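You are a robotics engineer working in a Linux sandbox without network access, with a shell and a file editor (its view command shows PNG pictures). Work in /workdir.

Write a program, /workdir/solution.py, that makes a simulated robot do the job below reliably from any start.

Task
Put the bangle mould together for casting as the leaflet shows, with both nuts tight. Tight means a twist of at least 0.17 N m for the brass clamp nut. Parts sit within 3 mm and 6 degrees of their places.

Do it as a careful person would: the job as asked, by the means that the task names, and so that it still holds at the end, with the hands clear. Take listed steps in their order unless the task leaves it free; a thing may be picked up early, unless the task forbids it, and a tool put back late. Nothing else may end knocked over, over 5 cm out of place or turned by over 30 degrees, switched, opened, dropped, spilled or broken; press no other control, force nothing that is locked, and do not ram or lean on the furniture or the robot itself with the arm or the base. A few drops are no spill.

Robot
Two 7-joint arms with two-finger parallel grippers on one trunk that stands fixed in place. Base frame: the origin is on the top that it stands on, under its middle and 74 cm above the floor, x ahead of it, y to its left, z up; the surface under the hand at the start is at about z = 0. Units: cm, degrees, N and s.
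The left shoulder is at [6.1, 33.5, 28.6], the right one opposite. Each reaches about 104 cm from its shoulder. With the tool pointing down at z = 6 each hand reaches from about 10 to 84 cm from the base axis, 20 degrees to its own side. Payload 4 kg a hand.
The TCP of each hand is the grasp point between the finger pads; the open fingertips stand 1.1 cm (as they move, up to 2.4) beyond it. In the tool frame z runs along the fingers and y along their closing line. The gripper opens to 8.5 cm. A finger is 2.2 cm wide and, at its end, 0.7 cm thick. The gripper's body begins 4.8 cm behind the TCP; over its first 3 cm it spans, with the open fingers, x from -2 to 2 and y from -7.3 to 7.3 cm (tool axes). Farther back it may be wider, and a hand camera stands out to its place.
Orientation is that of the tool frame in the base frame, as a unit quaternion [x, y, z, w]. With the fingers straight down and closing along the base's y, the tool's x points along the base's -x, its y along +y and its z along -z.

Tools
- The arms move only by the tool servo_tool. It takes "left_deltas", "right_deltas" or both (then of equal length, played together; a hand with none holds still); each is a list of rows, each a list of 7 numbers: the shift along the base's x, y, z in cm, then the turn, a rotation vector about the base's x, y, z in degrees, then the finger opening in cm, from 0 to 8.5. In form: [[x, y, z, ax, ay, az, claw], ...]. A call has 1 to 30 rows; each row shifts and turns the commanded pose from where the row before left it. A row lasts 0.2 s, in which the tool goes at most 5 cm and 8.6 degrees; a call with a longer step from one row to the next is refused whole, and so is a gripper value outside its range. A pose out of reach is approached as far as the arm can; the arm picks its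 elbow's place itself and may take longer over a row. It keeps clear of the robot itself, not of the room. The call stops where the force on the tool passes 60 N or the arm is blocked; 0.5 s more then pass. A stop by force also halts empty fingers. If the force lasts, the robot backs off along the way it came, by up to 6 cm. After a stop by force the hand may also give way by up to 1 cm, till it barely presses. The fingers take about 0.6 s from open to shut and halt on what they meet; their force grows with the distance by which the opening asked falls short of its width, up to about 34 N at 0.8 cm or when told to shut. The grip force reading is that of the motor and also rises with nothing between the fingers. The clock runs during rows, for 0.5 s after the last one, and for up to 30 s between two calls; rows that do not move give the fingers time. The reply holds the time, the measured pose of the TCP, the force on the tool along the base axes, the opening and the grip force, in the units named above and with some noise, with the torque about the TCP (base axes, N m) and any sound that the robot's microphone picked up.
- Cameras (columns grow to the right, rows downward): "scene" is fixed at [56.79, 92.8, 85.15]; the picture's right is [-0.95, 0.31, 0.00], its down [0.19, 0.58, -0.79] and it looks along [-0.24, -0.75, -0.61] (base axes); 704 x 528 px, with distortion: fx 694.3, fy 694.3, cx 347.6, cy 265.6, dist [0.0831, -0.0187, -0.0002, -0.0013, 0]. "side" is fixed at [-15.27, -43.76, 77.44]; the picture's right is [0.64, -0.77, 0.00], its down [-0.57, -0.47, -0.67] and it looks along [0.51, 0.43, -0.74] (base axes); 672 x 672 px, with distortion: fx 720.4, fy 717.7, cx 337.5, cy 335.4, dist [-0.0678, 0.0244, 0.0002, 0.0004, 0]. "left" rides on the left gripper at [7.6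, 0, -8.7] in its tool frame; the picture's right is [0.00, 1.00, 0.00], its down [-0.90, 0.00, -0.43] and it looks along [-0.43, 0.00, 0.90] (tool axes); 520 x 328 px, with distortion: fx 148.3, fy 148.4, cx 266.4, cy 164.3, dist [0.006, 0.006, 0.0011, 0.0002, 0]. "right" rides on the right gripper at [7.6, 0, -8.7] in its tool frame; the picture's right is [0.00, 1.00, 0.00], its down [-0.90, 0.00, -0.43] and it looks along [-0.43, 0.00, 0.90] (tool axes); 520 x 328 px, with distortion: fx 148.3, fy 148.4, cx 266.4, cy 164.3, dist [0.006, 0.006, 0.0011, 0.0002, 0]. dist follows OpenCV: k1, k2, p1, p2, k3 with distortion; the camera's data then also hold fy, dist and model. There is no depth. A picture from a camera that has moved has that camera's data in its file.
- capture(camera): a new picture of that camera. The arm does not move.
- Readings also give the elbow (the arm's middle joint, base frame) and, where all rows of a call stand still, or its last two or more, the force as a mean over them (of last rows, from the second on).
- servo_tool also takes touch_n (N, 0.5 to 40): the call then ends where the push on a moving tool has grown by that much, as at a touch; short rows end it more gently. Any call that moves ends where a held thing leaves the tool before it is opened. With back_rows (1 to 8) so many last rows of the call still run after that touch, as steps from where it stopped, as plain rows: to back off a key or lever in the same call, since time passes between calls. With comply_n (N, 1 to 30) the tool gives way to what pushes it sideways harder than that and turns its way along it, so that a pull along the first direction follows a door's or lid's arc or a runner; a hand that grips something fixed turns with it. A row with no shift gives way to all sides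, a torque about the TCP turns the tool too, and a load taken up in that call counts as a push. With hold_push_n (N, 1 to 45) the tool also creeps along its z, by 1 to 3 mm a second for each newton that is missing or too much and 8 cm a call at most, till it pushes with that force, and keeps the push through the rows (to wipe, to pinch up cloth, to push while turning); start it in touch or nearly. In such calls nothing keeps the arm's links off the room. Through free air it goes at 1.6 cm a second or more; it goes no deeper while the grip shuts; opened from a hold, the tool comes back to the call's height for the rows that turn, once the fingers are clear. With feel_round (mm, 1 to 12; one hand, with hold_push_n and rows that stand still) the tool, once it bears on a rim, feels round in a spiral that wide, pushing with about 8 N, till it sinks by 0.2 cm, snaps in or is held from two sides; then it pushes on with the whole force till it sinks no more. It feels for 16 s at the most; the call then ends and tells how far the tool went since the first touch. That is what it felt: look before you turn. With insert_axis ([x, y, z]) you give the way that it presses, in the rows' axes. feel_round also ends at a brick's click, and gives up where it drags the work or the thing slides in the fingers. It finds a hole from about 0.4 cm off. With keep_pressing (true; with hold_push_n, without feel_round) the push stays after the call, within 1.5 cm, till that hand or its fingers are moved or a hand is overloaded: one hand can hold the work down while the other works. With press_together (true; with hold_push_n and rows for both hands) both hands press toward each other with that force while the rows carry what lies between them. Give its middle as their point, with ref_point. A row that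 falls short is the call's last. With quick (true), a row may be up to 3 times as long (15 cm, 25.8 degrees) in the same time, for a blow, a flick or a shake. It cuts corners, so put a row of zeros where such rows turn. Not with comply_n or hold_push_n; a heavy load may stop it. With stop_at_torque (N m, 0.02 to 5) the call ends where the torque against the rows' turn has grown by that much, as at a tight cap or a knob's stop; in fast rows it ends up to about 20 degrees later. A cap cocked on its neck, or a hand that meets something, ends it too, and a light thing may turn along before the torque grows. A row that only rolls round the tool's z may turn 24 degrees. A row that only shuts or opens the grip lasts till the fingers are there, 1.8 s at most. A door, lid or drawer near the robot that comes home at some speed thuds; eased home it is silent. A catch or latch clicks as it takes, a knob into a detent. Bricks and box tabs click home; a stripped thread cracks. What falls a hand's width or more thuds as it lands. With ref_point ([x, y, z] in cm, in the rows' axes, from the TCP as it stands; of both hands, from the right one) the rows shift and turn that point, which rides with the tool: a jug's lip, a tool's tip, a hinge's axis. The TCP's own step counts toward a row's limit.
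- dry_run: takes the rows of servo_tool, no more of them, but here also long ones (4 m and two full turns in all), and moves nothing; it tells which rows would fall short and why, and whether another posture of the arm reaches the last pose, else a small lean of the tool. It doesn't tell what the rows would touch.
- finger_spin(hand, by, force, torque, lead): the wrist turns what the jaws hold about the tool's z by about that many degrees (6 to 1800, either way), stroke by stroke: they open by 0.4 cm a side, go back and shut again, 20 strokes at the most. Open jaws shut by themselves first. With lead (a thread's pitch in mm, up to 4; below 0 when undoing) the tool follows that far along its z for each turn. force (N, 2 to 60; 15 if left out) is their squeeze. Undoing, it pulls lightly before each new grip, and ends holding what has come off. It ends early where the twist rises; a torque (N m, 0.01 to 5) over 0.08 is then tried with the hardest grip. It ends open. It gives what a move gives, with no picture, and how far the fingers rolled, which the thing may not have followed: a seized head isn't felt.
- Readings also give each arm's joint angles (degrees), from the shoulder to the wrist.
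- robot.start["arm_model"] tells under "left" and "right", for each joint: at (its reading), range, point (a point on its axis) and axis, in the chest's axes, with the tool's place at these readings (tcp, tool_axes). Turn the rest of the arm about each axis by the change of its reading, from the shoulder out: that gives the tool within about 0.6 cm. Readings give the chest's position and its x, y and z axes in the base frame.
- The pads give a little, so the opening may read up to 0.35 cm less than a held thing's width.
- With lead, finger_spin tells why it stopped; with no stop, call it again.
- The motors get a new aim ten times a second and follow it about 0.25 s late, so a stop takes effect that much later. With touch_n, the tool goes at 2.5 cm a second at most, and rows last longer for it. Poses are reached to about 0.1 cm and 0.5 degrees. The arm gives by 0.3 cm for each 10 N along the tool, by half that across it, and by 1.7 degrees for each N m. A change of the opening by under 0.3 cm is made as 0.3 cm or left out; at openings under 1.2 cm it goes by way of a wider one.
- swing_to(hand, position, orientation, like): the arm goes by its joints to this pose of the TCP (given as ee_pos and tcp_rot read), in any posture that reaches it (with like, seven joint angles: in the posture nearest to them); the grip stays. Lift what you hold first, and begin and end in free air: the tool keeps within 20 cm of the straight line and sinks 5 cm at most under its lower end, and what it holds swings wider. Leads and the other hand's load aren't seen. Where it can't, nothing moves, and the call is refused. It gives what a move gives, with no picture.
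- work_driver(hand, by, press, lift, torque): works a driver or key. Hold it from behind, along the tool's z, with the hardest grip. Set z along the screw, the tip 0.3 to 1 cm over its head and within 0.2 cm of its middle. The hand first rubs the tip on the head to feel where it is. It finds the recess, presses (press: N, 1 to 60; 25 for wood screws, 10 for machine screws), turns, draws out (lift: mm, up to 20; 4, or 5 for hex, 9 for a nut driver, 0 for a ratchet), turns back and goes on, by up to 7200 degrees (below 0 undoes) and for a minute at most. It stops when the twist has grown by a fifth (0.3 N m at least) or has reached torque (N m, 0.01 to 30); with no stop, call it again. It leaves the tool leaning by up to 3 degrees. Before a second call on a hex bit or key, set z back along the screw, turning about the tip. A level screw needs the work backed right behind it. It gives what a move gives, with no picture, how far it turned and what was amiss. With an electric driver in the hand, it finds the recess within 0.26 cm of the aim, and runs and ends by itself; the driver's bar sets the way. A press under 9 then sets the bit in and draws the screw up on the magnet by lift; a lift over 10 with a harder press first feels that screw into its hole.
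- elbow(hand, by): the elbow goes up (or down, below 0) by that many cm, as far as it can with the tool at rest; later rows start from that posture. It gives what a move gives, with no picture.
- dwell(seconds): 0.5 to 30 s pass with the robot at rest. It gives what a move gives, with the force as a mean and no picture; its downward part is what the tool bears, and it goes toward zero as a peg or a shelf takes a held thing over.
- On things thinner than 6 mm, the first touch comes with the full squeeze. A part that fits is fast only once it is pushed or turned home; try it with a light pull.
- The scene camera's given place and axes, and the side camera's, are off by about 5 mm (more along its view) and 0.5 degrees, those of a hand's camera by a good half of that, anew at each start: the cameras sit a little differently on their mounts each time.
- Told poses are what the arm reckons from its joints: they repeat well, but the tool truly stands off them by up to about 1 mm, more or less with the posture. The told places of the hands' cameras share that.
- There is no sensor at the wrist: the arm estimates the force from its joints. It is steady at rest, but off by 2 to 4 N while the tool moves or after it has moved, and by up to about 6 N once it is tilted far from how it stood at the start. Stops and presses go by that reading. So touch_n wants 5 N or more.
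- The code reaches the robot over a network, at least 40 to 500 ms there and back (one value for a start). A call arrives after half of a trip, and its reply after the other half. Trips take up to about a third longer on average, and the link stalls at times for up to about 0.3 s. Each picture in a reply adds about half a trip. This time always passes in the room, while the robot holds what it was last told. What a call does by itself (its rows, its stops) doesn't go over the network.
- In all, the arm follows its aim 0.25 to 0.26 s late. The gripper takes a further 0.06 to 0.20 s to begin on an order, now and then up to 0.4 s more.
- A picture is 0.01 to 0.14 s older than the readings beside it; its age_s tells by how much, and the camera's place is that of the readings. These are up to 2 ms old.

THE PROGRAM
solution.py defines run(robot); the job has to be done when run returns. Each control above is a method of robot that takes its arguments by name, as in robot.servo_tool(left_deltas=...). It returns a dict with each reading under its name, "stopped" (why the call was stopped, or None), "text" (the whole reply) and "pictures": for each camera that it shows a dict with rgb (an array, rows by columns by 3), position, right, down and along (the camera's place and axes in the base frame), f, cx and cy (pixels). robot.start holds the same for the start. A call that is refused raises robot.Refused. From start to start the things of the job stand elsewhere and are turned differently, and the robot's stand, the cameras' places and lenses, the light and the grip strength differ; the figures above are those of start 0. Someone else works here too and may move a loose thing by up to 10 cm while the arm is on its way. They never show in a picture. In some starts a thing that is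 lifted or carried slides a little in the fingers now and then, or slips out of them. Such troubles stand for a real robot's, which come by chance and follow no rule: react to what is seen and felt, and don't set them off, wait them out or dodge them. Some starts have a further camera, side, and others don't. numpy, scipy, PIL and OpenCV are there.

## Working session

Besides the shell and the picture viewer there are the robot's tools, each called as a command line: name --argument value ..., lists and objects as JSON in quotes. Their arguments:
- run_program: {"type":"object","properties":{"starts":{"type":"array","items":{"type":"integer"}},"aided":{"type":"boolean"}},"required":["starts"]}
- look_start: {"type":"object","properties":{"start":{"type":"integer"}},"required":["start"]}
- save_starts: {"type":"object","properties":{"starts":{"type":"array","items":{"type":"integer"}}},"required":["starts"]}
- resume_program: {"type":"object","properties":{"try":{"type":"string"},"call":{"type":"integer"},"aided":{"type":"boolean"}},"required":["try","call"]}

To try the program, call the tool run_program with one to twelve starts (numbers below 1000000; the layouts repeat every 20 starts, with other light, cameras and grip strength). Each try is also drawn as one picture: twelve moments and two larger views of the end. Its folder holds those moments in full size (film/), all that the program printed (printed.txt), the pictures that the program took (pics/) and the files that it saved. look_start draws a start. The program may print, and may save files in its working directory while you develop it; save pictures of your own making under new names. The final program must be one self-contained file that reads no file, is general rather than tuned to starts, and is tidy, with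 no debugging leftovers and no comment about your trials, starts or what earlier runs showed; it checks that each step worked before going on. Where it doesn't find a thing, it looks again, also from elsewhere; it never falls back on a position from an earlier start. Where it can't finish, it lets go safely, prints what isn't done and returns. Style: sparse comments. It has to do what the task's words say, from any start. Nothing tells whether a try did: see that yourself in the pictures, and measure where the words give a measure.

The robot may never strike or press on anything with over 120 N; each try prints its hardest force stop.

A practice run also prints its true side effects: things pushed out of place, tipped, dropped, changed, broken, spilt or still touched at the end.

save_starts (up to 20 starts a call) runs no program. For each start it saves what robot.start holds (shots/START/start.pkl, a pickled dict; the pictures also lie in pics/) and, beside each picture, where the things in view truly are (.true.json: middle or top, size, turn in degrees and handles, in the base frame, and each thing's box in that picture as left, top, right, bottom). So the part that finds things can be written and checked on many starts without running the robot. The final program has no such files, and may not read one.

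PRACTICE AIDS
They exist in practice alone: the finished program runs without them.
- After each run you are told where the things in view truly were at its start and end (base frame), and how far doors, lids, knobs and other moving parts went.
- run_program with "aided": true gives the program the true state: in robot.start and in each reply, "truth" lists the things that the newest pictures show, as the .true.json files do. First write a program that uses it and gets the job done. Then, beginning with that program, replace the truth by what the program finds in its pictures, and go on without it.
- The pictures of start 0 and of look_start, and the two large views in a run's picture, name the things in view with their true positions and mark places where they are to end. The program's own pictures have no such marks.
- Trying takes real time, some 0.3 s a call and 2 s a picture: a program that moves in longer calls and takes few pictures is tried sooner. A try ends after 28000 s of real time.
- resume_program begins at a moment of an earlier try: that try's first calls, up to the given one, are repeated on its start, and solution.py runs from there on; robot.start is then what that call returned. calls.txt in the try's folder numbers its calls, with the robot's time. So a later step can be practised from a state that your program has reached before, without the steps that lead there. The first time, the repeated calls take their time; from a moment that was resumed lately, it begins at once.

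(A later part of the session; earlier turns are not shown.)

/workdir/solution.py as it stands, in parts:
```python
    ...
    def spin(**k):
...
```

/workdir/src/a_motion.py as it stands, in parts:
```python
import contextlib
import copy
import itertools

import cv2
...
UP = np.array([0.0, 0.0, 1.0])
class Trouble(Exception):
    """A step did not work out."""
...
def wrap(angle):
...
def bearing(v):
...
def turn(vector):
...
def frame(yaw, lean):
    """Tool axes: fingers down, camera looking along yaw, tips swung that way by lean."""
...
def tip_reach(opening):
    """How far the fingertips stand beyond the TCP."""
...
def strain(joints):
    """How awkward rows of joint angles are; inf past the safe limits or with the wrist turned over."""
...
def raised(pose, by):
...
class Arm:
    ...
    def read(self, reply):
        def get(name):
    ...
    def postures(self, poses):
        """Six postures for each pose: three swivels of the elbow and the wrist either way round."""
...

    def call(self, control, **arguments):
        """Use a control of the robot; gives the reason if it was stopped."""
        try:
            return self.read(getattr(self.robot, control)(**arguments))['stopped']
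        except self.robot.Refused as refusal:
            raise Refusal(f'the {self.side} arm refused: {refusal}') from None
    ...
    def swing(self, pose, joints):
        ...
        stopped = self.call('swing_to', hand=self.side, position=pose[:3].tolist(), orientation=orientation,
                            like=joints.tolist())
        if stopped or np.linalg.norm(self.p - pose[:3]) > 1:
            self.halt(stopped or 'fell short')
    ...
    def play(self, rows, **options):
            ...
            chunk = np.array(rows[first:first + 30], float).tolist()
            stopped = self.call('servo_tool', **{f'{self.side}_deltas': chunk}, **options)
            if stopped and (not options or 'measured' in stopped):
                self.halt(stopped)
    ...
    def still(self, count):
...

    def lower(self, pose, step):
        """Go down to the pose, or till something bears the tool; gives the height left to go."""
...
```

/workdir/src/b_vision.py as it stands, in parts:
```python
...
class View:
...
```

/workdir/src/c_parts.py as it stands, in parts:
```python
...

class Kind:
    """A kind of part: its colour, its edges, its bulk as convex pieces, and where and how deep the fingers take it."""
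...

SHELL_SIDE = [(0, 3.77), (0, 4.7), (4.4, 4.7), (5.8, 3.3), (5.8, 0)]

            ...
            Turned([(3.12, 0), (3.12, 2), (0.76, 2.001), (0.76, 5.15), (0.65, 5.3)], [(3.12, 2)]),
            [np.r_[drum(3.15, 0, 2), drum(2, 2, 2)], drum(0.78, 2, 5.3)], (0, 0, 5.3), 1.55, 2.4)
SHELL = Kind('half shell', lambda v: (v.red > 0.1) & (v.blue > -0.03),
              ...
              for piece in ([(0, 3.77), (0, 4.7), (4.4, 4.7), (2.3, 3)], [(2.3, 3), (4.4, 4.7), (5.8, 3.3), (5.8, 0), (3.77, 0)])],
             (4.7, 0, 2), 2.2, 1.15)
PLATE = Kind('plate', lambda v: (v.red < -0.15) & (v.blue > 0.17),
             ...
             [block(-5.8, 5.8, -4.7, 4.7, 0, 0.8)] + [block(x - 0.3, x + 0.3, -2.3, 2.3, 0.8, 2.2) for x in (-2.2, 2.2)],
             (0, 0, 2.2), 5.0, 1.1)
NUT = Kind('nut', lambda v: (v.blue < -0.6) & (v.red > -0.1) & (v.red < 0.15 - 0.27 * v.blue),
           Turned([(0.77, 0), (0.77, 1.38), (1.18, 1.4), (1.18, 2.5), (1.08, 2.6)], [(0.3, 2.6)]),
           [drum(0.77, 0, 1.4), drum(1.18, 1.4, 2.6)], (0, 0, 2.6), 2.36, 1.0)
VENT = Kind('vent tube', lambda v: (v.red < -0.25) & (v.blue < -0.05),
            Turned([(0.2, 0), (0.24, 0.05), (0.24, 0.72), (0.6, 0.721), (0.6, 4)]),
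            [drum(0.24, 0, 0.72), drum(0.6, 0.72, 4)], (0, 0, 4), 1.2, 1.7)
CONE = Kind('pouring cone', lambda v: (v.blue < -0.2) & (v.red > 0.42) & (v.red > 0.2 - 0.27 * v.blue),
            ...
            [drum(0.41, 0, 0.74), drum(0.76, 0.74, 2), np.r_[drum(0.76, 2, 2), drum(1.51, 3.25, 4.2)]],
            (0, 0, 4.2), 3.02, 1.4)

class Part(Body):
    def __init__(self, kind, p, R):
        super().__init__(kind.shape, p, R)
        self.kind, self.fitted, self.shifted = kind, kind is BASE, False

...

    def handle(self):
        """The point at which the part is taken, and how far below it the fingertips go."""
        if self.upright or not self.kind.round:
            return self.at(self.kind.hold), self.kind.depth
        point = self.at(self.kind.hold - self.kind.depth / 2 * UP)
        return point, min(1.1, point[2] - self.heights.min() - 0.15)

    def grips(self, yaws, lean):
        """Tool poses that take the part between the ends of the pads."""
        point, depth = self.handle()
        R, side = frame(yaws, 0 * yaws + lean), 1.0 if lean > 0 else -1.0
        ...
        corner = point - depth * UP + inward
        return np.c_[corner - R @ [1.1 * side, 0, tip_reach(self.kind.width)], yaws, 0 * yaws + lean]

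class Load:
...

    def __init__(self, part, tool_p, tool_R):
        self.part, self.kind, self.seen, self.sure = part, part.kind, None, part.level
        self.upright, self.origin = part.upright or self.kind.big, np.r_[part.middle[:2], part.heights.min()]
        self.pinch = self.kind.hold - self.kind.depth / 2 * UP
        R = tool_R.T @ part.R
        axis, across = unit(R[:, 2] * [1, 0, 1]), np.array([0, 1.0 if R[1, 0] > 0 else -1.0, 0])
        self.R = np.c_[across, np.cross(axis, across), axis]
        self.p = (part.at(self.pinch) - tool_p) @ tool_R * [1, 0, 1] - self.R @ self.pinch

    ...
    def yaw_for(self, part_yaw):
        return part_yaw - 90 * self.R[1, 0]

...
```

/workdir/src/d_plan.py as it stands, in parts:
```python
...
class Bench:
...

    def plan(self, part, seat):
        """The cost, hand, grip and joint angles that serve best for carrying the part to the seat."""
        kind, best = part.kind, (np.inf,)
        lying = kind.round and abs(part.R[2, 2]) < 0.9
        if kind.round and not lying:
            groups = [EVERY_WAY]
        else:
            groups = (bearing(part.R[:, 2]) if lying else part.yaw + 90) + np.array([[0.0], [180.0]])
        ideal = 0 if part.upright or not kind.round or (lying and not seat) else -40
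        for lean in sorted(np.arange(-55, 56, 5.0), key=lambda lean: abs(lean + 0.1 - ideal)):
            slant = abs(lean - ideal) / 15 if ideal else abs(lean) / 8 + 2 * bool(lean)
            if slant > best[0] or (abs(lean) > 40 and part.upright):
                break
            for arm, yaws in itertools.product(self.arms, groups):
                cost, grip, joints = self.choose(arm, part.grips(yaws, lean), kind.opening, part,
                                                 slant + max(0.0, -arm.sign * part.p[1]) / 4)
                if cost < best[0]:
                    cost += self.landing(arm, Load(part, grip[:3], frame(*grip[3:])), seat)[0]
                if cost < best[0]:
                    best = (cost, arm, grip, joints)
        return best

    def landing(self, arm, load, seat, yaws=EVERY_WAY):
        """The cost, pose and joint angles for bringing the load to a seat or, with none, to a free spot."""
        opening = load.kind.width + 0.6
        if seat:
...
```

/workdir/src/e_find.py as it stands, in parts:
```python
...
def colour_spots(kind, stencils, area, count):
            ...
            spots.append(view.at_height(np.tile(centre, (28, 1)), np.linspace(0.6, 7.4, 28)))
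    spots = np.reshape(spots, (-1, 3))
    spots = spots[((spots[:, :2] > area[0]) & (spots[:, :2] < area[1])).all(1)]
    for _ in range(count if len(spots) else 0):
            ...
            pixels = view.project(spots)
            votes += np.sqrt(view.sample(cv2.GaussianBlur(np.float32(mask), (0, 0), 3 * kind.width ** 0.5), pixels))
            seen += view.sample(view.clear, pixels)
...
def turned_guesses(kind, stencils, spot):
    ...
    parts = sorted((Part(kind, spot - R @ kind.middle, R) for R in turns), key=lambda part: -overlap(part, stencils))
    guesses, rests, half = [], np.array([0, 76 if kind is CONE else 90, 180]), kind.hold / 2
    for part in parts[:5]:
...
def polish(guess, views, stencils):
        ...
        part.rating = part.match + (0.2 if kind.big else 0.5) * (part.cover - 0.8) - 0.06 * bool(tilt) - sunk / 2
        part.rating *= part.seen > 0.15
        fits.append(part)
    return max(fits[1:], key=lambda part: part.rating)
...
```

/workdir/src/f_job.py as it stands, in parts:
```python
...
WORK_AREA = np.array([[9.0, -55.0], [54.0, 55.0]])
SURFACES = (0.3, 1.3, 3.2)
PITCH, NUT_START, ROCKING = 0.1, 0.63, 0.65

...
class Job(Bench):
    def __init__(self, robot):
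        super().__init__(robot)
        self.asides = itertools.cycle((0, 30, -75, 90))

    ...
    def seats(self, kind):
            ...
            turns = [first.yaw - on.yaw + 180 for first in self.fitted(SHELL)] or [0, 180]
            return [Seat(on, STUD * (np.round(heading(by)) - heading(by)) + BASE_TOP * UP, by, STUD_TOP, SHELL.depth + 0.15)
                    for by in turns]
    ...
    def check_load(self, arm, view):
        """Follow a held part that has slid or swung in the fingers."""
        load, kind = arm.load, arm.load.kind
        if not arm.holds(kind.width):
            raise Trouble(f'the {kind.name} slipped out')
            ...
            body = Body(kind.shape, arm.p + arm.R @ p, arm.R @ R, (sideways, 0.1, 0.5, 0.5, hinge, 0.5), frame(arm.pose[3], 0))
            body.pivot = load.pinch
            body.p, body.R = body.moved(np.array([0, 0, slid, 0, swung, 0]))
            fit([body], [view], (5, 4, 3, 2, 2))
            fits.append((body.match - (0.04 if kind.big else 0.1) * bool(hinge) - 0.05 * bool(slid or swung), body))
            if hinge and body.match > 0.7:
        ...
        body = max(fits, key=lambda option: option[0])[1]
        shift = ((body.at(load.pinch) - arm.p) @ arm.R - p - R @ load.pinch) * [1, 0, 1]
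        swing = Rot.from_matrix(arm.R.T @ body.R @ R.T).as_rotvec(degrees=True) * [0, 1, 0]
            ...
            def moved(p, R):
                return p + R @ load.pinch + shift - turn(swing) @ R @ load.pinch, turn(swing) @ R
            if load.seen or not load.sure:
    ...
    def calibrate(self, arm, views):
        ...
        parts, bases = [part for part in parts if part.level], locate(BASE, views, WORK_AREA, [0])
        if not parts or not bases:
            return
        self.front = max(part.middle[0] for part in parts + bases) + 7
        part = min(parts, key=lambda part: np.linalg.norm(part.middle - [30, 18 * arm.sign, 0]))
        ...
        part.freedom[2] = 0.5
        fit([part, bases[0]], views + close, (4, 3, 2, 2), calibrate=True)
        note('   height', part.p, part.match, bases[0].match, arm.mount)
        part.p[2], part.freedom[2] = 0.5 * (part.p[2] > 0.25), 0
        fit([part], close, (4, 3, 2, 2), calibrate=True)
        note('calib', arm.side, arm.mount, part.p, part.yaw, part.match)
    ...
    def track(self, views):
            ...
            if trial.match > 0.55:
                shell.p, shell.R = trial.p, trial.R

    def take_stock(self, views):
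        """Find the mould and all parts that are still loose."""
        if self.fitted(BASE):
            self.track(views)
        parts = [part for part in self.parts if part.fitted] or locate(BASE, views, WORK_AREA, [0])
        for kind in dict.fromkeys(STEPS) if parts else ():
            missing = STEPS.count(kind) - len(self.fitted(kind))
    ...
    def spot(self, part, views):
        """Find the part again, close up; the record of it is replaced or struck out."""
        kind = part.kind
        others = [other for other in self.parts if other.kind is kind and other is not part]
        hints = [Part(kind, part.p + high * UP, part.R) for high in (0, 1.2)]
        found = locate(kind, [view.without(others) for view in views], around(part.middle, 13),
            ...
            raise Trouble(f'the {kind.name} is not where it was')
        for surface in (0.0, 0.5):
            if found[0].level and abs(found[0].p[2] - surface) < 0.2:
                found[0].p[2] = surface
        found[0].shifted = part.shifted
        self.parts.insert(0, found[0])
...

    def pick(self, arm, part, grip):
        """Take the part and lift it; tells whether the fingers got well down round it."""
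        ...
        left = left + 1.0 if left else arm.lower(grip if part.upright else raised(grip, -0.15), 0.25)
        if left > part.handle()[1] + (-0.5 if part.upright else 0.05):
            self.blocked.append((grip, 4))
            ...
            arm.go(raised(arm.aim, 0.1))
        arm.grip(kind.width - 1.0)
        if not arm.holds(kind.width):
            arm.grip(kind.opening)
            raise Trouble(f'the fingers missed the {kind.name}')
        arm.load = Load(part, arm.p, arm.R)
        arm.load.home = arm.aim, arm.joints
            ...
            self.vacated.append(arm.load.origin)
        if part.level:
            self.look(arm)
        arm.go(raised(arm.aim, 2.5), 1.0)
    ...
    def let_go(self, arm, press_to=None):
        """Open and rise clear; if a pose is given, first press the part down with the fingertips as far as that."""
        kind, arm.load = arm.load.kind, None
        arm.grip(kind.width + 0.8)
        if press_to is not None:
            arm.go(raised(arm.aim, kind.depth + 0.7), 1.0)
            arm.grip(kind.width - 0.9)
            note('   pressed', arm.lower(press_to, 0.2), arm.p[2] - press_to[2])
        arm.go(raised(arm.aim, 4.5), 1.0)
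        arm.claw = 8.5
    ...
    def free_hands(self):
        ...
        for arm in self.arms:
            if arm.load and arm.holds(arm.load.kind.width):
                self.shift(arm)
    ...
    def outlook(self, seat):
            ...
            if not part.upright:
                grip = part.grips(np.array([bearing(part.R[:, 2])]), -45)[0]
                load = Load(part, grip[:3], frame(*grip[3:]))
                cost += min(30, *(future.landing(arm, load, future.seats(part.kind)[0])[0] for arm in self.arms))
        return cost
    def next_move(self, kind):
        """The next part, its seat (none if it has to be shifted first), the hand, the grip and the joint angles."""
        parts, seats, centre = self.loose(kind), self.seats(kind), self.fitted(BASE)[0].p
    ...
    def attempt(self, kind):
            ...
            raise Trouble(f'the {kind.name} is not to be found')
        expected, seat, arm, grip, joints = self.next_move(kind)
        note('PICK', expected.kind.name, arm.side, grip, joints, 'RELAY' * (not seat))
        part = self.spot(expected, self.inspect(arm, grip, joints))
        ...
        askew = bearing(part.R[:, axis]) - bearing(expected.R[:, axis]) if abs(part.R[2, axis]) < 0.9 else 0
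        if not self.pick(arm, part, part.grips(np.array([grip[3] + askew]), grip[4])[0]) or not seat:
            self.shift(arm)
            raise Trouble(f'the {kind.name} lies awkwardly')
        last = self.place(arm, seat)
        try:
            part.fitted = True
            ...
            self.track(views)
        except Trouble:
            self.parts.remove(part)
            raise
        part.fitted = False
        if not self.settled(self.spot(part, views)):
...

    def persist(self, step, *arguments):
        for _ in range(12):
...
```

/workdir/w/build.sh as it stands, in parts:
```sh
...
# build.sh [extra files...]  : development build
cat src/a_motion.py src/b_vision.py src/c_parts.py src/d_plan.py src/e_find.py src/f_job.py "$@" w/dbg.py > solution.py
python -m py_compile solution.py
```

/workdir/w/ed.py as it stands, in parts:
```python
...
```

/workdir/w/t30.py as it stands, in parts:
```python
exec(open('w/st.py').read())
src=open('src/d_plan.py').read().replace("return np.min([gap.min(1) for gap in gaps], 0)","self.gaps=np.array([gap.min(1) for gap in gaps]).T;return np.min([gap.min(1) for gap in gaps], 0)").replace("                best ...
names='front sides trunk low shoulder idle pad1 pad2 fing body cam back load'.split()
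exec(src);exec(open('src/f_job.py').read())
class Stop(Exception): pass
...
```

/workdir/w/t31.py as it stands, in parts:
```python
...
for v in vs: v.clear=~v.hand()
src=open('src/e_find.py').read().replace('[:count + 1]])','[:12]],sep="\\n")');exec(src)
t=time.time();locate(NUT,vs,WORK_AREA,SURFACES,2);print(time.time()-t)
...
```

View /workdir/w/a.png

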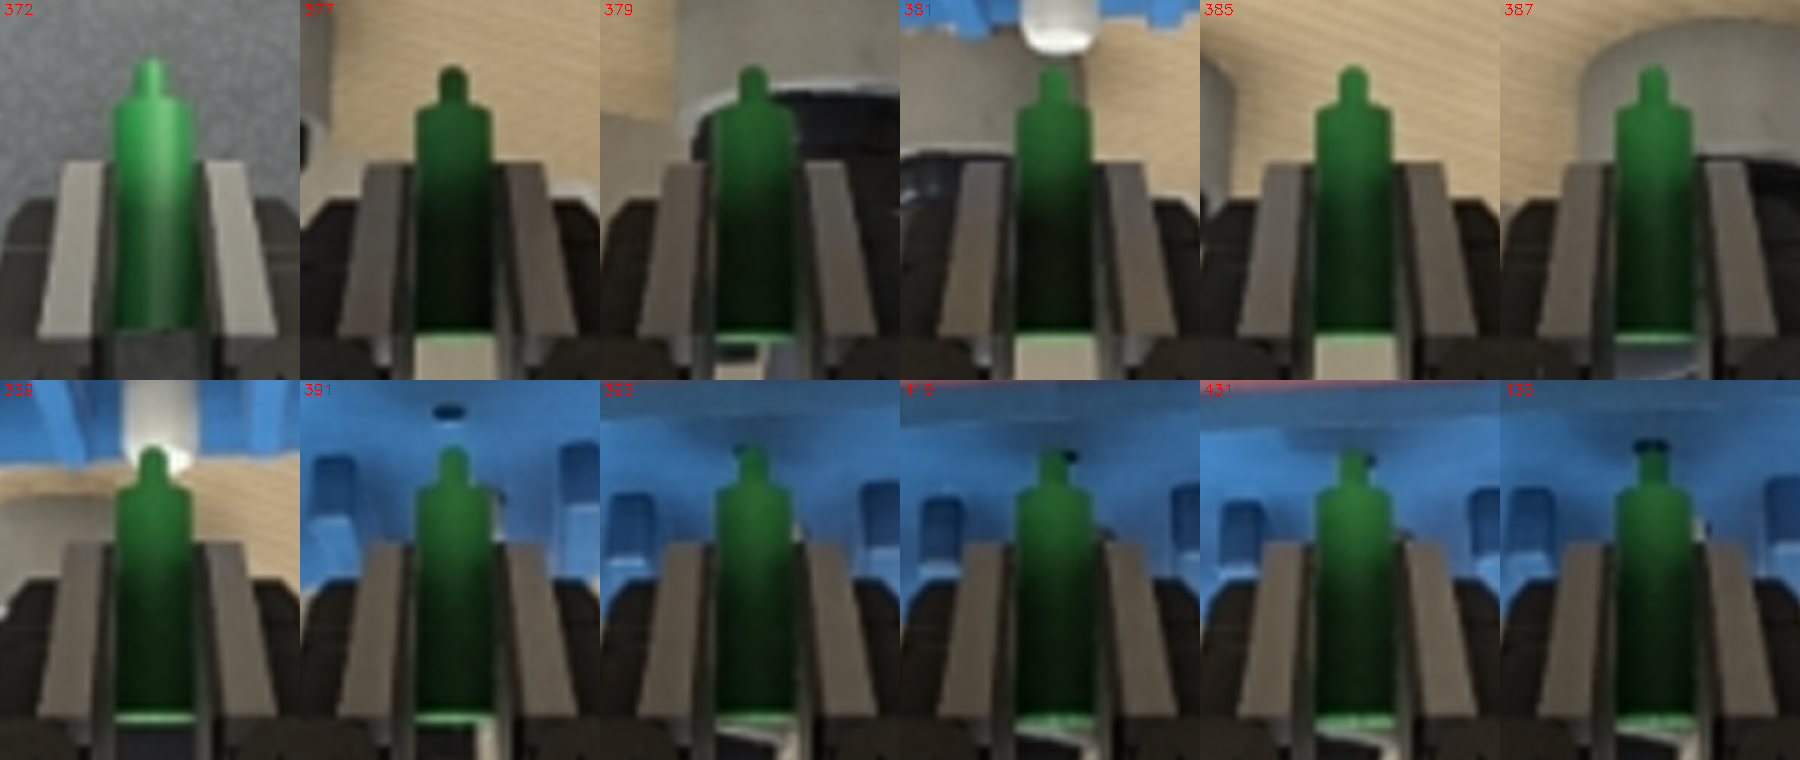

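```bash
cd /workdir; cp -r src w/src_020; cat > w/e1.py <<'E'
exec(open('w/ed.py').read())
C,D,F,E,A='src/c_parts.py','src/d_plan.py','src/f_job.py','src/e_find.py','src/a_motion.py'
between(C,'class Kind:','SHELL_SIDE =','''class Grasp:
    """Where the fingers take a part: the point on its top, the width, the depth, and the closing line's turn from x."""

    def __init__(self, at, width, depth, turned=0.0):
        self.at, self.width, self.depth, self.turned = np.array(at, float), width, depth, turned
        self.pinch, self.opening = self.at - depth / 2 * UP, width + 1.2


class Kind:
    """A kind of part: its colour, its edges, its bulk as convex pieces, and its grasps, the best first."""

    def __init__(self, name, colour, shape, bulk, *grasps):
        self.name, self.colour, self.shape, self.bulk, self.grasps = name, colour, shape, bulk, grasps
        self.points = np.concatenate(bulk)
        self.middle, self.big = self.points.mean(0), np.ptp(self.points[:, 1]) > 5
        self.round = isinstance(shape, Turned)


''')
sub(C,"(0, 0, 5.3), 1.55, 2.4)","Grasp((0, 0, 5.3), 1.55, 2.4))",
"(4.7, 0, 2), 2.2, 1.15)","Grasp((4.7, 0, 2), 2.2, 1.15), *(Grasp((3.55, 3.55 * s, 2), 2.83, 1.15, 45 * s) for s in (-1, 1)))",
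"(0, 0, 2.2), 5.0, 1.1)","Grasp((0, 0, 2.2), 5.0, 1.1))",
"(0, 0, 2.6), 2.36, 1.0)","Grasp((0, 0, 2.6), 2.36, 1.0))",
"(0, 0, 4), 1.2, 1.7)","Grasp((0, 0, 4), 1.2, 1.7))",
"(0, 0, 4.2), 3.02, 1.4)","Grasp((0, 0, 4.2), 3.02, 1.4))",
"def handle(self):","def handle(self, grasp):",
"return self.at(self.kind.hold), self.kind.depth","return self.at(grasp.at), grasp.depth",
"self.at(self.kind.hold - self.kind.depth / 2 * UP)","self.at(grasp.pinch)",
"def grips(self, yaws, lean):","def grips(self, grasp, yaws, lean):",
"point, depth = self.handle()","point, depth = self.handle(grasp)",
"tip_reach(self.kind.width)","tip_reach(grasp.width)",
"""    def __init__(self, part, tool_p, tool_R):
        self.part, self.kind, self.seen, self.sure = part, part.kind, None, part.level
""","""    def __init__(self, part, grasp, tool_p, tool_R):
        self.part, self.kind, self.grasp = part, part.kind, grasp
        self.sure, self.seen, self.home = part.level or not part.kind.big, None, None
""",
"""        self.pinch = self.kind.hold - self.kind.depth / 2 * UP
        R = tool_R.T @ part.R
""","""        R = tool_R.T @ part.R @ turn([0, 0, grasp.turned])
""",
"np.cross(axis, across), axis]\n","np.cross(axis, across), axis] @ turn([0, 0, -grasp.turned])\n",
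"(part.at(self.pinch) - tool_p) @ tool_R * [1, 0, 1] - self.R @ self.pinch","(part.at(grasp.pinch) - tool_p) @ tool_R * [1, 0, 1] - self.R @ grasp.pinch",
"return part_yaw - 90 * self.R[1, 0]","return wrap(part_yaw + bearing(self.R[1]) - 90)")

between(D,'    def plan(self, part, seat):','    def landing(','''    def plan(self, part, seat):
        """The cost, hand, grasp, pose and joint angles that serve best for carrying the part to the seat."""
        kind, best = part.kind, (np.inf,)
        lying = kind.round and abs(part.R[2, 2]) < 0.9
        ideal = 0 if part.upright or not kind.round or (lying and not seat) else -40
        leans = sorted(np.arange(-55, 56, 5.0), key=lambda lean: abs(lean + 0.1 - ideal))
        for grasp, lean in itertools.product(kind.grasps, leans):
            slant = abs(lean - ideal) / 15 if ideal else abs(lean) / 8 + 2 * bool(lean)
            slant += 12 * bool(grasp.turned)
            if slant > best[0] or (abs(lean) > 40 and part.upright):
                continue
            across = bearing(part.R[:, 2]) if lying else part.yaw + grasp.turned + 90
            groups = [EVERY_WAY] if kind.round and not lying else across + np.array([[0.0], [180.0]])
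            for arm, yaws in itertools.product(self.arms, groups):
                cost, grip, joints = self.choose(arm, part.grips(grasp, yaws, lean), grasp.opening, part,
                                                 slant + max(0.0, -arm.sign * part.p[1]) / 4)
                if cost < best[0]:
                    cost += self.landing(arm, Load(part, grasp, grip[:3], frame(*grip[3:])), seat)[0]
                if cost < best[0]:
                    best = (cost, arm, grasp, grip, joints)
        return best

''')
sub(D,"opening = load.kind.width + 0.6","opening = load.grasp.width + 0.6")

sub(E,"3 * kind.width ** 0.5), pixels))","blur), pixels))",
"    spots = np.reshape(spots, (-1, 3))\n","    spots, blur = np.reshape(spots, (-1, 3)), 3 * kind.grasps[0].width ** 0.5\n",
"kind.hold / 2","kind.grasps[0].at / 2",
"        part.rating *= part.seen > 0.15\n","        part.rating -= max(0.0, 0.4 - part.cover) * kind.big\n        part.rating *= part.seen > 0.15\n")

sub(A,"    def lower(self, pose, step):",'''    def unwind(self, yaw, joints):
        """Roll the upright tool back to a yaw, the way round that takes the wrist back to these joint angles."""
        wound = 1.2 * self.sign * (self.joints[6] - joints[6])
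        by = wound + wrap(yaw - self.aim[3] - wound)
        count = int(abs(by) / 15) + 1
        self.play([[0, 0, 0, 0, 0, by / count, self.claw]] * count)
        self.aim = np.r_[self.aim[:3], yaw, self.aim[4]]

    def lower(self, pose, step):''')

sub(F,"STUD_TOP, SHELL.depth + 0.15)","STUD_TOP, SHELL_DROP)",
"PITCH, NUT_START, ROCKING = 0.1, 0.63, 0.65","PITCH, NUT_START, TIGHT = 0.1, 0.63, 0.18\nSHELL_DROP, ROCKING = 1.3, 0.65",
"load, kind = arm.load, arm.load.kind\n        if not arm.holds(kind.width):","load, kind, pinch = arm.load, arm.load.kind, arm.load.grasp.pinch\n        if not arm.holds(load.grasp.width):",
"body.pivot = load.pinch","body.pivot = pinch",
"(0.04 if kind.big else 0.1) * bool(hinge)","(0.04 if kind.big else 0.35) * bool(hinge)",
"((body.at(load.pinch) - arm.p) @ arm.R - p - R @ load.pinch)","((body.at(pinch) - arm.p) @ arm.R - p - R @ pinch)",
"return p + R @ load.pinch + shift - turn(swing) @ R @ load.pinch, turn(swing) @ R","return p + R @ pinch + shift - turn(swing) @ R @ pinch, turn(swing) @ R",
# calibration
"""        if not parts or not bases:
            return
""","""        if not parts:
            return
""",
"""        fit([part, bases[0]], views + close, (4, 3, 2, 2), calibrate=True)
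        note('   height', part.p, part.match, bases[0].match, arm.mount)
        part.p[2], part.freedom[2] = 0.5 * (part.p[2] > 0.25), 0
""","""        fit([part, *bases], views + close, (4, 3, 2, 2), calibrate=True)
        note('   height', part.p, part.match, [base.match for base in bases], arm.mount)
        on_table = part.p[2] < FELT / 2 and any(base.match > 0.7 for base in bases)
        part.p[2], part.freedom[2] = 0 if on_table else FELT, 0
""",
"SURFACES = (0.3, 1.3, 3.2)","FELT, SURFACES = 0.5, (0.3, 1.3, 3.2)",
"or locate(BASE, views, WORK_AREA, [0])\n        for kind","or locate(BASE, views, WORK_AREA, [0], least=POSSIBLE)\n        for kind",
"""        for surface in (0.0, 0.5):
            if found[0].level and abs(found[0].p[2] - surface) < 0.2:
                found[0].p[2] = surface
""","""        resting = found[0].level or (not kind.big and abs(found[0].R[2, 2]) < 0.3)
        for above in found[0].heights.min() - np.array([0, FELT]):
            found[0].p[2] -= above * (resting and abs(above) < 0.22)
""",
"def pick(self, arm, part, grip):","def pick(self, arm, part, grasp, grip):",
"""        kind = part.kind
        arm.claw = kind.opening
""","""        kind = part.kind
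        arm.claw = grasp.opening
""",
"part.handle()[1]","part.handle(grasp)[1]",
"""        arm.grip(kind.width - 1.0)
        if not arm.holds(kind.width):
            arm.grip(kind.opening)
""","""        arm.grip(grasp.width - 1.0)
        if not arm.holds(grasp.width):
            arm.grip(grasp.opening)
""",
"Load(part, arm.p, arm.R)","Load(part, grasp, arm.p, arm.R)",
"        if part.level:\n            self.look(arm)","        if arm.load.sure:\n            self.look(arm)",
"""        kind, arm.load = arm.load.kind, None
        arm.grip(kind.width + 0.8)
""","""        grasp, arm.load = arm.load.grasp, None
        arm.grip(grasp.width + 0.8)
""",
"kind.depth + 0.7","grasp.depth + 0.7",
"""            arm.grip(kind.width - 0.9)
            note('   pressed', arm.lower(press_to, 0.2), arm.p[2] - press_to[2])
""","""            arm.grip(grasp.width - 0.9)
            arm.lower(press_to, 0.2)
            note('   pressed', 0, arm.p[2] - press_to[2])
""",
"arm.holds(arm.load.kind.width)","arm.holds(arm.load.grasp.width)",
"""                grip = part.grips(np.array([bearing(part.R[:, 2])]), -45)[0]
                load = Load(part, grip[:3], frame(*grip[3:]))
""","""                grasp = part.kind.grasps[0]
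                grip = part.grips(grasp, np.array([bearing(part.R[:, 2])]), -45)[0]
                load = Load(part, grasp, grip[:3], frame(*grip[3:]))
""",
"the hand, the grip and the joint angles.","the hand, grasp, pose and joint angles.",
"expected, seat, arm, grip, joints = self.next_move(kind)","expected, seat, arm, grasp, grip, joints = self.next_move(kind)",
"'RELAY' * (not seat))","'RELAY' * (not seat), 'CORNER' * bool(grasp.turned))",
"        if not self.pick(arm, part, part.grips(np.array([grip[3] + askew]), grip[4])[0]) or not seat:\n",
"        grip = part.grips(grasp, np.array([grip[3] + askew]), grip[4])[0]\n        if not self.pick(arm, part, grasp, grip) or not seat:\n")
E
python w/e1.py; grep -n "\.width\|\.hold\b\|\.depth\|\.opening" src/*.py | grep -v "grasp\|arm.opening\|self.opening"
```

```text
src/c_parts.py:28:        self.at, self.width, self.depth, self.turned = np.array(at, float), width, depth, turned
src/f_job.py:477:            level = PLATE_TOP + max(0.0, high) + NUT.hold[2] - 0.9 + tip_reach(NUT.width)
```

```bash
cd /workdir; python - <<'E'
import pickle
log=pickle.load(open('runs/020_start46/log.pkl','rb'))
print({k:v for k,v in log[258][2].items() if not k.startswith(('left','right','text'))})
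E
for r in runs/019* runs/020*; do grep -a "   shell" $r/debug.txt | awk '{print $NF}' | sort | head -3 | tr '\n' ' '; done; echo
cat > w/e2.py <<'E'
exec(open('w/ed.py').read())
C,D,F,E,A='src/c_parts.py','src/d_plan.py','src/f_job.py','src/e_find.py','src/a_motion.py'
sub(C,"self.kind, self.fitted, self.shifted = kind, kind is BASE, False","self.kind, self.fitted, self.shifted, self.tight = kind, kind is BASE, False, False")
sub(F,"self.asides = itertools.cycle((0, 30, -75, 90))","self.asides, self.reviewed = itertools.cycle((0, 30, -75, 90)), False",
"        last = self.place(arm, seat)\n","        last, self.reviewed = self.place(arm, seat), False\n")
between(F,"    def persist(self, step",None,'''    def tighten(self):
        """Spin a nut down its stud till it takes the twist asked for, give it some more, and see that it is down."""
        nut, best = next(nut for nut in self.fitted(NUT) if not nut.tight), (np.inf,)
        grasp = NUT.grasps[0]
        for arm, ahead in itertools.product(self.arms, (-80, -95, -65)):
            stroke = nut.grips(grasp, bearing(nut.p - arm.shoulder) + ahead - np.array([0, 80, 160]), 0)
            joints = arm.postures(stroke)[::6]
            cost = strain(joints).sum() + 20 * max(0, 0.5 - self.clearance(arm, joints, SPIN_OPENING, nut).min())
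            best = min(best, (cost, arm, stroke[0], joints[0]), key=lambda option: option[0])
        if len(best) == 1:
            raise Trouble('no hand can turn the nut')
        _, arm, pose, joints = best
        note('SPIN', arm.side, pose, joints)
        high = self.nut_height(nut, self.inspect(arm, pose, joints))
        seated = PLATE_TOP + grasp.at[2] - 0.95 + tip_reach(grasp.width)
        arm.claw = SPIN_OPENING
        arm.go(np.r_[nut.p[:2], arm.aim[2:]], 2.0)
        arm.play(arm.still(2))
        if arm.lower(np.r_[arm.aim[:2], seated + max(0.0, high), arm.aim[3:]], 0.4):
            raise Trouble('the fingers do not get round the nut')
        for _ in range(4):
            stopped, rolled = arm.spin(1800, TIGHT, PITCH)
            high -= PITCH * rolled / 360
            arm.go(np.r_[arm.aim[:2], seated + max(0.0, high), arm.aim[3:]])
            if stopped:
                break
        if 'twist' in stopped:
            arm.spin(45, FIRM, PITCH)
        arm.go(raised(arm.aim, 4.5), 1.0)
        arm.unwind(pose[3], joints)
        arm.claw = 8.5
        nut.tight = self.nut_height(nut, self.inspect(arm, pose, joints)) < 0.25 and 'twist' in stopped
        if not nut.tight:
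            raise Trouble('a nut does not come tight')

    def nut_height(self, nut, views):
        """How far the nut stands above the plate."""
        self.track(views)
        stencils = [view.stencil(NUT) for view in views]
        fits = [polish(Part(NUT, np.r_[nut.p[:2], PLATE_TOP + high], np.eye(3)), views, stencils) for high in (0, NUT_START)]
        seen = max(fits, key=lambda part: part.rating)
        note('   nut', seen.p - nut.p, seen.p[2], f'{seen.rating:.2f}')
        if seen.rating < POSSIBLE or np.linalg.norm((seen.p - nut.p)[:2]) > 0.5:
            self.parts.remove(nut)
            raise Trouble('a nut is not to be seen on its stud')
        nut.p = seen.p
        return nut.p[2] - PLATE_TOP

    def review(self):
        """Look the finished mould over; what has left its port has to be fitted again."""
        plate = self.fitted(PLATE)[0]
        poses = np.array([[*plate.p[:2], 11, yaw, 0] for yaw in EVERY_WAY])
        askew = 3 * abs(np.sin(np.radians(EVERY_WAY - plate.yaw)))
        _, pose, joints, arm = min(((*self.choose(arm, poses, 8.5, None, askew), arm) for arm in self.arms),
                                   key=lambda option: option[0])
        note('REVIEW', arm.side, pose)
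        views = self.inspect(arm, pose, joints)
        self.track(views)
        self.reviewed = True
        for part in self.fitted(VENT) + self.fitted(CONE):
            part.fitted = False
            with contextlib.suppress(Trouble):
                self.settled(self.spot(part, views))

    def to_do(self):
        """The steps that are left, in the leaflet's order, each as words and as a function."""
        steps = []
        for kind in dict.fromkeys(STEPS):
            missing = STEPS.count(kind) - len(self.fitted(kind))
            steps += [(f'fit a {kind.name}', functools.partial(self.attempt, kind))] * missing
            if kind is NUT:
                steps += [('tighten a nut', self.tighten)] * (2 - sum(nut.tight for nut in self.fitted(NUT)))
        return steps + [('look the mould over', self.review)] * (not self.reviewed)

    def assemble(self):
        self.begin()
        in_a_row, in_all = 0, 0
        while self.to_do():
            try:
                self.free_hands()
                self.to_do()[0][1]()
                in_a_row = 0
            except Trouble as trouble:
                note('TROUBLE', trouble)
                in_a_row, in_all = in_a_row + 1, in_all + 1
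                if in_a_row > 14 or in_all > 40:
                    raise

    def withdraw(self):
        """Put down what is still held and take both hands clear."""
        for _ in range(3):
            with contextlib.suppress(Trouble):
                self.free_hands()
            for arm in self.arms:
                with contextlib.suppress(Trouble):
                    if arm.p[2] < 14:
                        arm.go(raised(arm.aim, 15 - arm.p[2]), 1.5)
                    self.park(arm)


def run(robot):
    job = Job(robot)
    try:
        job.assemble()
        print('The mould is put together and both nuts are tight.')
    except Exception as trouble:
        note('GAVE UP', __import__('traceback').format_exc())
        print(f'Stopped, as {trouble}. Not done: {", ".join(words for words, _ in job.to_do())}.')
    job.withdraw()
''')
sub(F,"PITCH, NUT_START, TIGHT = 0.1, 0.63, 0.18\n","PITCH, NUT_START, SPIN_OPENING = 0.1, 0.63, 3.8\nTIGHT, FIRM = 0.18, 0.3\n",
"""                shell.p, shell.R = trial.p, trial.R
""","""                shell.p, shell.R = trial.p, trial.R
            elif trial.match < 0.25 and trial.seen > 0.5:
                self.parts.remove(shell)
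                raise Trouble('a half shell has left its stud')
""",
"""        except Trouble:
            self.parts.remove(part)
            raise
""","""        except Trouble:
            self.parts = [other for other in self.parts if other is not part]
            raise
""")
sub(A,"import copy\n","import copy\nimport functools\n",
"""    def call(self, control, **arguments):
        \"\"\"Use a control of the robot; gives the reason if it was stopped.\"\"\"
        try:
            return self.read(getattr(self.robot, control)(**arguments))['stopped']
""","""    def call(self, control, **arguments):
        try:
            return self.read(getattr(self.robot, control)(**arguments))
""",
"like=joints.tolist())\n","like=joints.tolist())['stopped']\n",
"chunk}, **options)\n","chunk}, **options)['stopped']\n",
"    def unwind(self",'''    def spin(self, by, torque, pitch):
        """Turn what stands between the jaws; gives why that stopped early, if it did, and how far the fingers rolled."""
        reply = self.call('finger_spin', hand=self.side, by=by, force=60, torque=torque, lead=10 * pitch)
        self.aim = self.pose
        return reply['stopped'] or '', abs(reply.get('fingers rolled', 0))

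    def unwind(self''')
E
python w/e2.py; w/build.sh; cat w/t20.py; cat w/nospin.py
```

```text
{'stopped': 'the twist at the wrist rose to the torque asked for', 't': 719.6, 'chest position': [0.01, 0.01, 28.57], 'chest axes': [[1.0, 0.0, 0.0], [0.0, 1.0, 0.0], [0.0, 0.0, 1.0]], 'fingers rolled': 284.0, 'strokes': 5, 'pictures': {}}
m0.78 m0.78 m0.79 m0.81 m0.82 m0.84 m0.27 m0.76 m0.76 m0.27 m0.28 m0.28 m0.56 m0.72 m0.80 m0.74 m0.77 m0.80 m0.70 m0.77 m0.78 m0.69 m0.77 m0.78 m0.47 m0.81 m0.82 m0.84 m0.61 m0.67 m0.83 
exec(open('w/off.py').read())
log=pickle.load(open('runs/017_start42/log.pkl','rb'));rob=types.SimpleNamespace(start=log[0][2])
print(rob.start['arm_model']['left']['range'])
def note(*a): pass
for n in map(int,sys.argv[1:]) if len(sys.argv)>1 else range(20):
    job=Job(rob);job.parts=truth(n)
    for p in job.parts:
        if p.kind is BASE: p.p[2]=0
    job.front=max([38]+[p.middle[0]+6 for p in job.parts]);job.sides=max([46]+[abs(p.middle[1])+6 for p in job.parts])
    out=[]
    for kind in STEPS:
        try:
            part,seat,arm,grip,joints=job.next_move(kind)
            out.append(f'{kind.name[:4]} {arm.side[0]}{grip[4]:.0f}')
            if not seat:
                L=arm.load=Load(part,grip[:3],frame(*grip[3:]));L.home=grip,joints;job.travel=lambda *a:0;job.set_down=lambda arm,pose:L.follow(pose[:3],frame(*pose[3:]));job.shift(arm);arm.load=None
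                part,seat,arm,grip,joints=job.next_move(kind);out[-1]+=f' RELAY {arm.side[0]}{grip[4]:.0f} {bool(seat)}';seat=seat or job.seats(kind)[0]
        except Trouble as e:
            part=job.loose(kind)[0];out.append(f'{kind.name[:4]} FAIL{part.middle}');seat=job.seats(kind)[0]
        if kind.big: job.vacated.append(np.r_[part.middle[:2],.5])
        part.p,part.R,part.fitted=seat.p,turn([0,0,seat.yaw]),True
    print(n,' | '.join(out))


Job.tighten = lambda self, nut: None
```

```bash
cd /workdir; cat > w/e3.py <<'E'
exec(open('w/ed.py').read())
F='src/f_job.py'
sub(F,"""            elif trial.match < 0.25 and trial.seen > 0.5:
                self.parts.remove(shell)
                raise Trouble('a half shell has left its stud')
""","","self.parts = [other for other in self.parts if other is not part]","self.parts.remove(part)")
sub('w/t20.py',"            part,seat,arm,grip,joints=job.next_move(kind)\n","            part,seat,arm,grasp,grip,joints=job.next_move(kind)\n","{grip[4]:.0f}')\n            if","{grip[4]:.0f}'+' CORNER'*bool(grasp.turned))\n            if","Load(part,grip","Load(part,grasp,grip","                part,seat,arm,grip,joints=","                part,seat,arm,grasp,grip,joints=")
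E
python w/e3.py; cat > w/nospin.py <<'E'


def _skip(self):
    for nut in self.fitted(NUT): nut.tight = True
Job.tighten = _skip
E
w/build.sh; time python w/t20.py; grep -a -n "locate half" runs/020_start44/debug.txt | tail -3 | cut -c1-250; tail -3 runs/020_start44/calls.txt
```

```text
[[-175.0, 175.0], [-126.0, 126.0], [-175.0, 175.0], [2.0, 145.0], [-175.0, 175.0], [-117.0, 117.0], [-175.0, 175.0]]
0 core l15 | half l0 | half l0 | plat r0 | nut r0 | nut r5 | vent r15 | pour r0
1 core l10 | half l0 | half l0 | plat r0 | nut r15 | nut r15 | vent r0 | pour r0
2 core l25 | half l25 | half l5 | plat r0 | nut r5 | nut r20 | vent r15 | pour r5
3 core l0 | half l0 | half l0 | plat r0 | nut r0 | nut r10 | vent r-35 | pour r0
4 core l5 | half l0 | half l0 | plat r0 | nut r0 | nut r5 | vent r20 | pour l-45
5 core l25 | half l5 | half l5 | plat r0 | nut r0 | nut r0 | vent r0 | pour r10
6 core l5 | half l0 | half l0 | plat r0 | nut r0 | nut r0 | vent r5 | pour r0
7 core l0 | half l0 | half l0 | plat r0 | nut r0 | nut r0 | vent r0 | pour r0
8 core l0 | half l0 | half l0 | plat r0 | nut r10 | nut r10 | vent r0 | pour r0
9 core l25 | half l5 | half l5 | plat r0 | nut r10 | nut r20 | vent r0 | pour r0
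10 core l20 | half l0 | half l5 | plat r0 | nut r10 | nut r20 | vent r25 | pour r0
11 core l25 | half l5 | half l5 | plat r0 | nut r0 | nut r15 | vent r-40 | pour r30
12 core l25 | half l0 | half l5 | plat r0 | nut r0 | nut r5 | vent r5 | pour r30
13 core l0 | half l0 | half l0 | plat r0 | nut r20 | nut r30 | vent r0 | pour r10
14 core l10 | half l0 | half l0 | plat r0 | nut r10 | nut r10 | vent r0 | pour r0 RELAY r-45 True
15 core l15 | half l0 | half l0 | plat r5 | nut r20 | nut r25 | vent r0 | pour r10
16 core l0 | half l0 | half l0 | plat r0 | nut r0 | nut r20 | vent r15 | pour r0
17 core l15 | half l0 | half l0 | plat r0 | nut r0 | nut r15 | vent r0 | pour r10
18 core l20 | half l0 | half l5 | plat r0 | nut r15 | nut r25 | vent r10 | pour r5
19 core l25 | half l5 | half l15 | plat r0 | nut r0 | nut r15 | vent r10 | pour r10
42:   locate half shell [34.73 30.49  1.51] t0 y-87.6 r0.97 m0.99 c0.72; [35.16 20.99  1.39] t0 y92.2 r0.95 m0.93 c0.92; [34.76 29.14  0.85] t0 y-87.5 r0.39 m0.48 c0.34;
85:   locate half shell [35.62 23.8   1.76] t0 y92.8 r0.89 m0.88 c0.84; [34.37 30.49  1.71] t0 y-87.0 r0.87 m0.86 c0.85; [ 35.9  -20.86   0.87] t0 y-85.4 r0.42 m0.58 c0.00;
107:   locate half shell [35.84 23.89  1.43] t0 y92.2 r0.95 m0.95 c0.79; [34.63 30.59  1.42] t0 y-87.5 r0.94 m0.95 c0.79; [35.84 23.91  1.42] t1 y92.3 r0.89 m0.96 c0.79;
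89 227.6 s servo_tool
90 227.7 s capture
91 260.9 s swing_to
real	3m50.859s
user	3m42.084s
sys	0m8.802s
```

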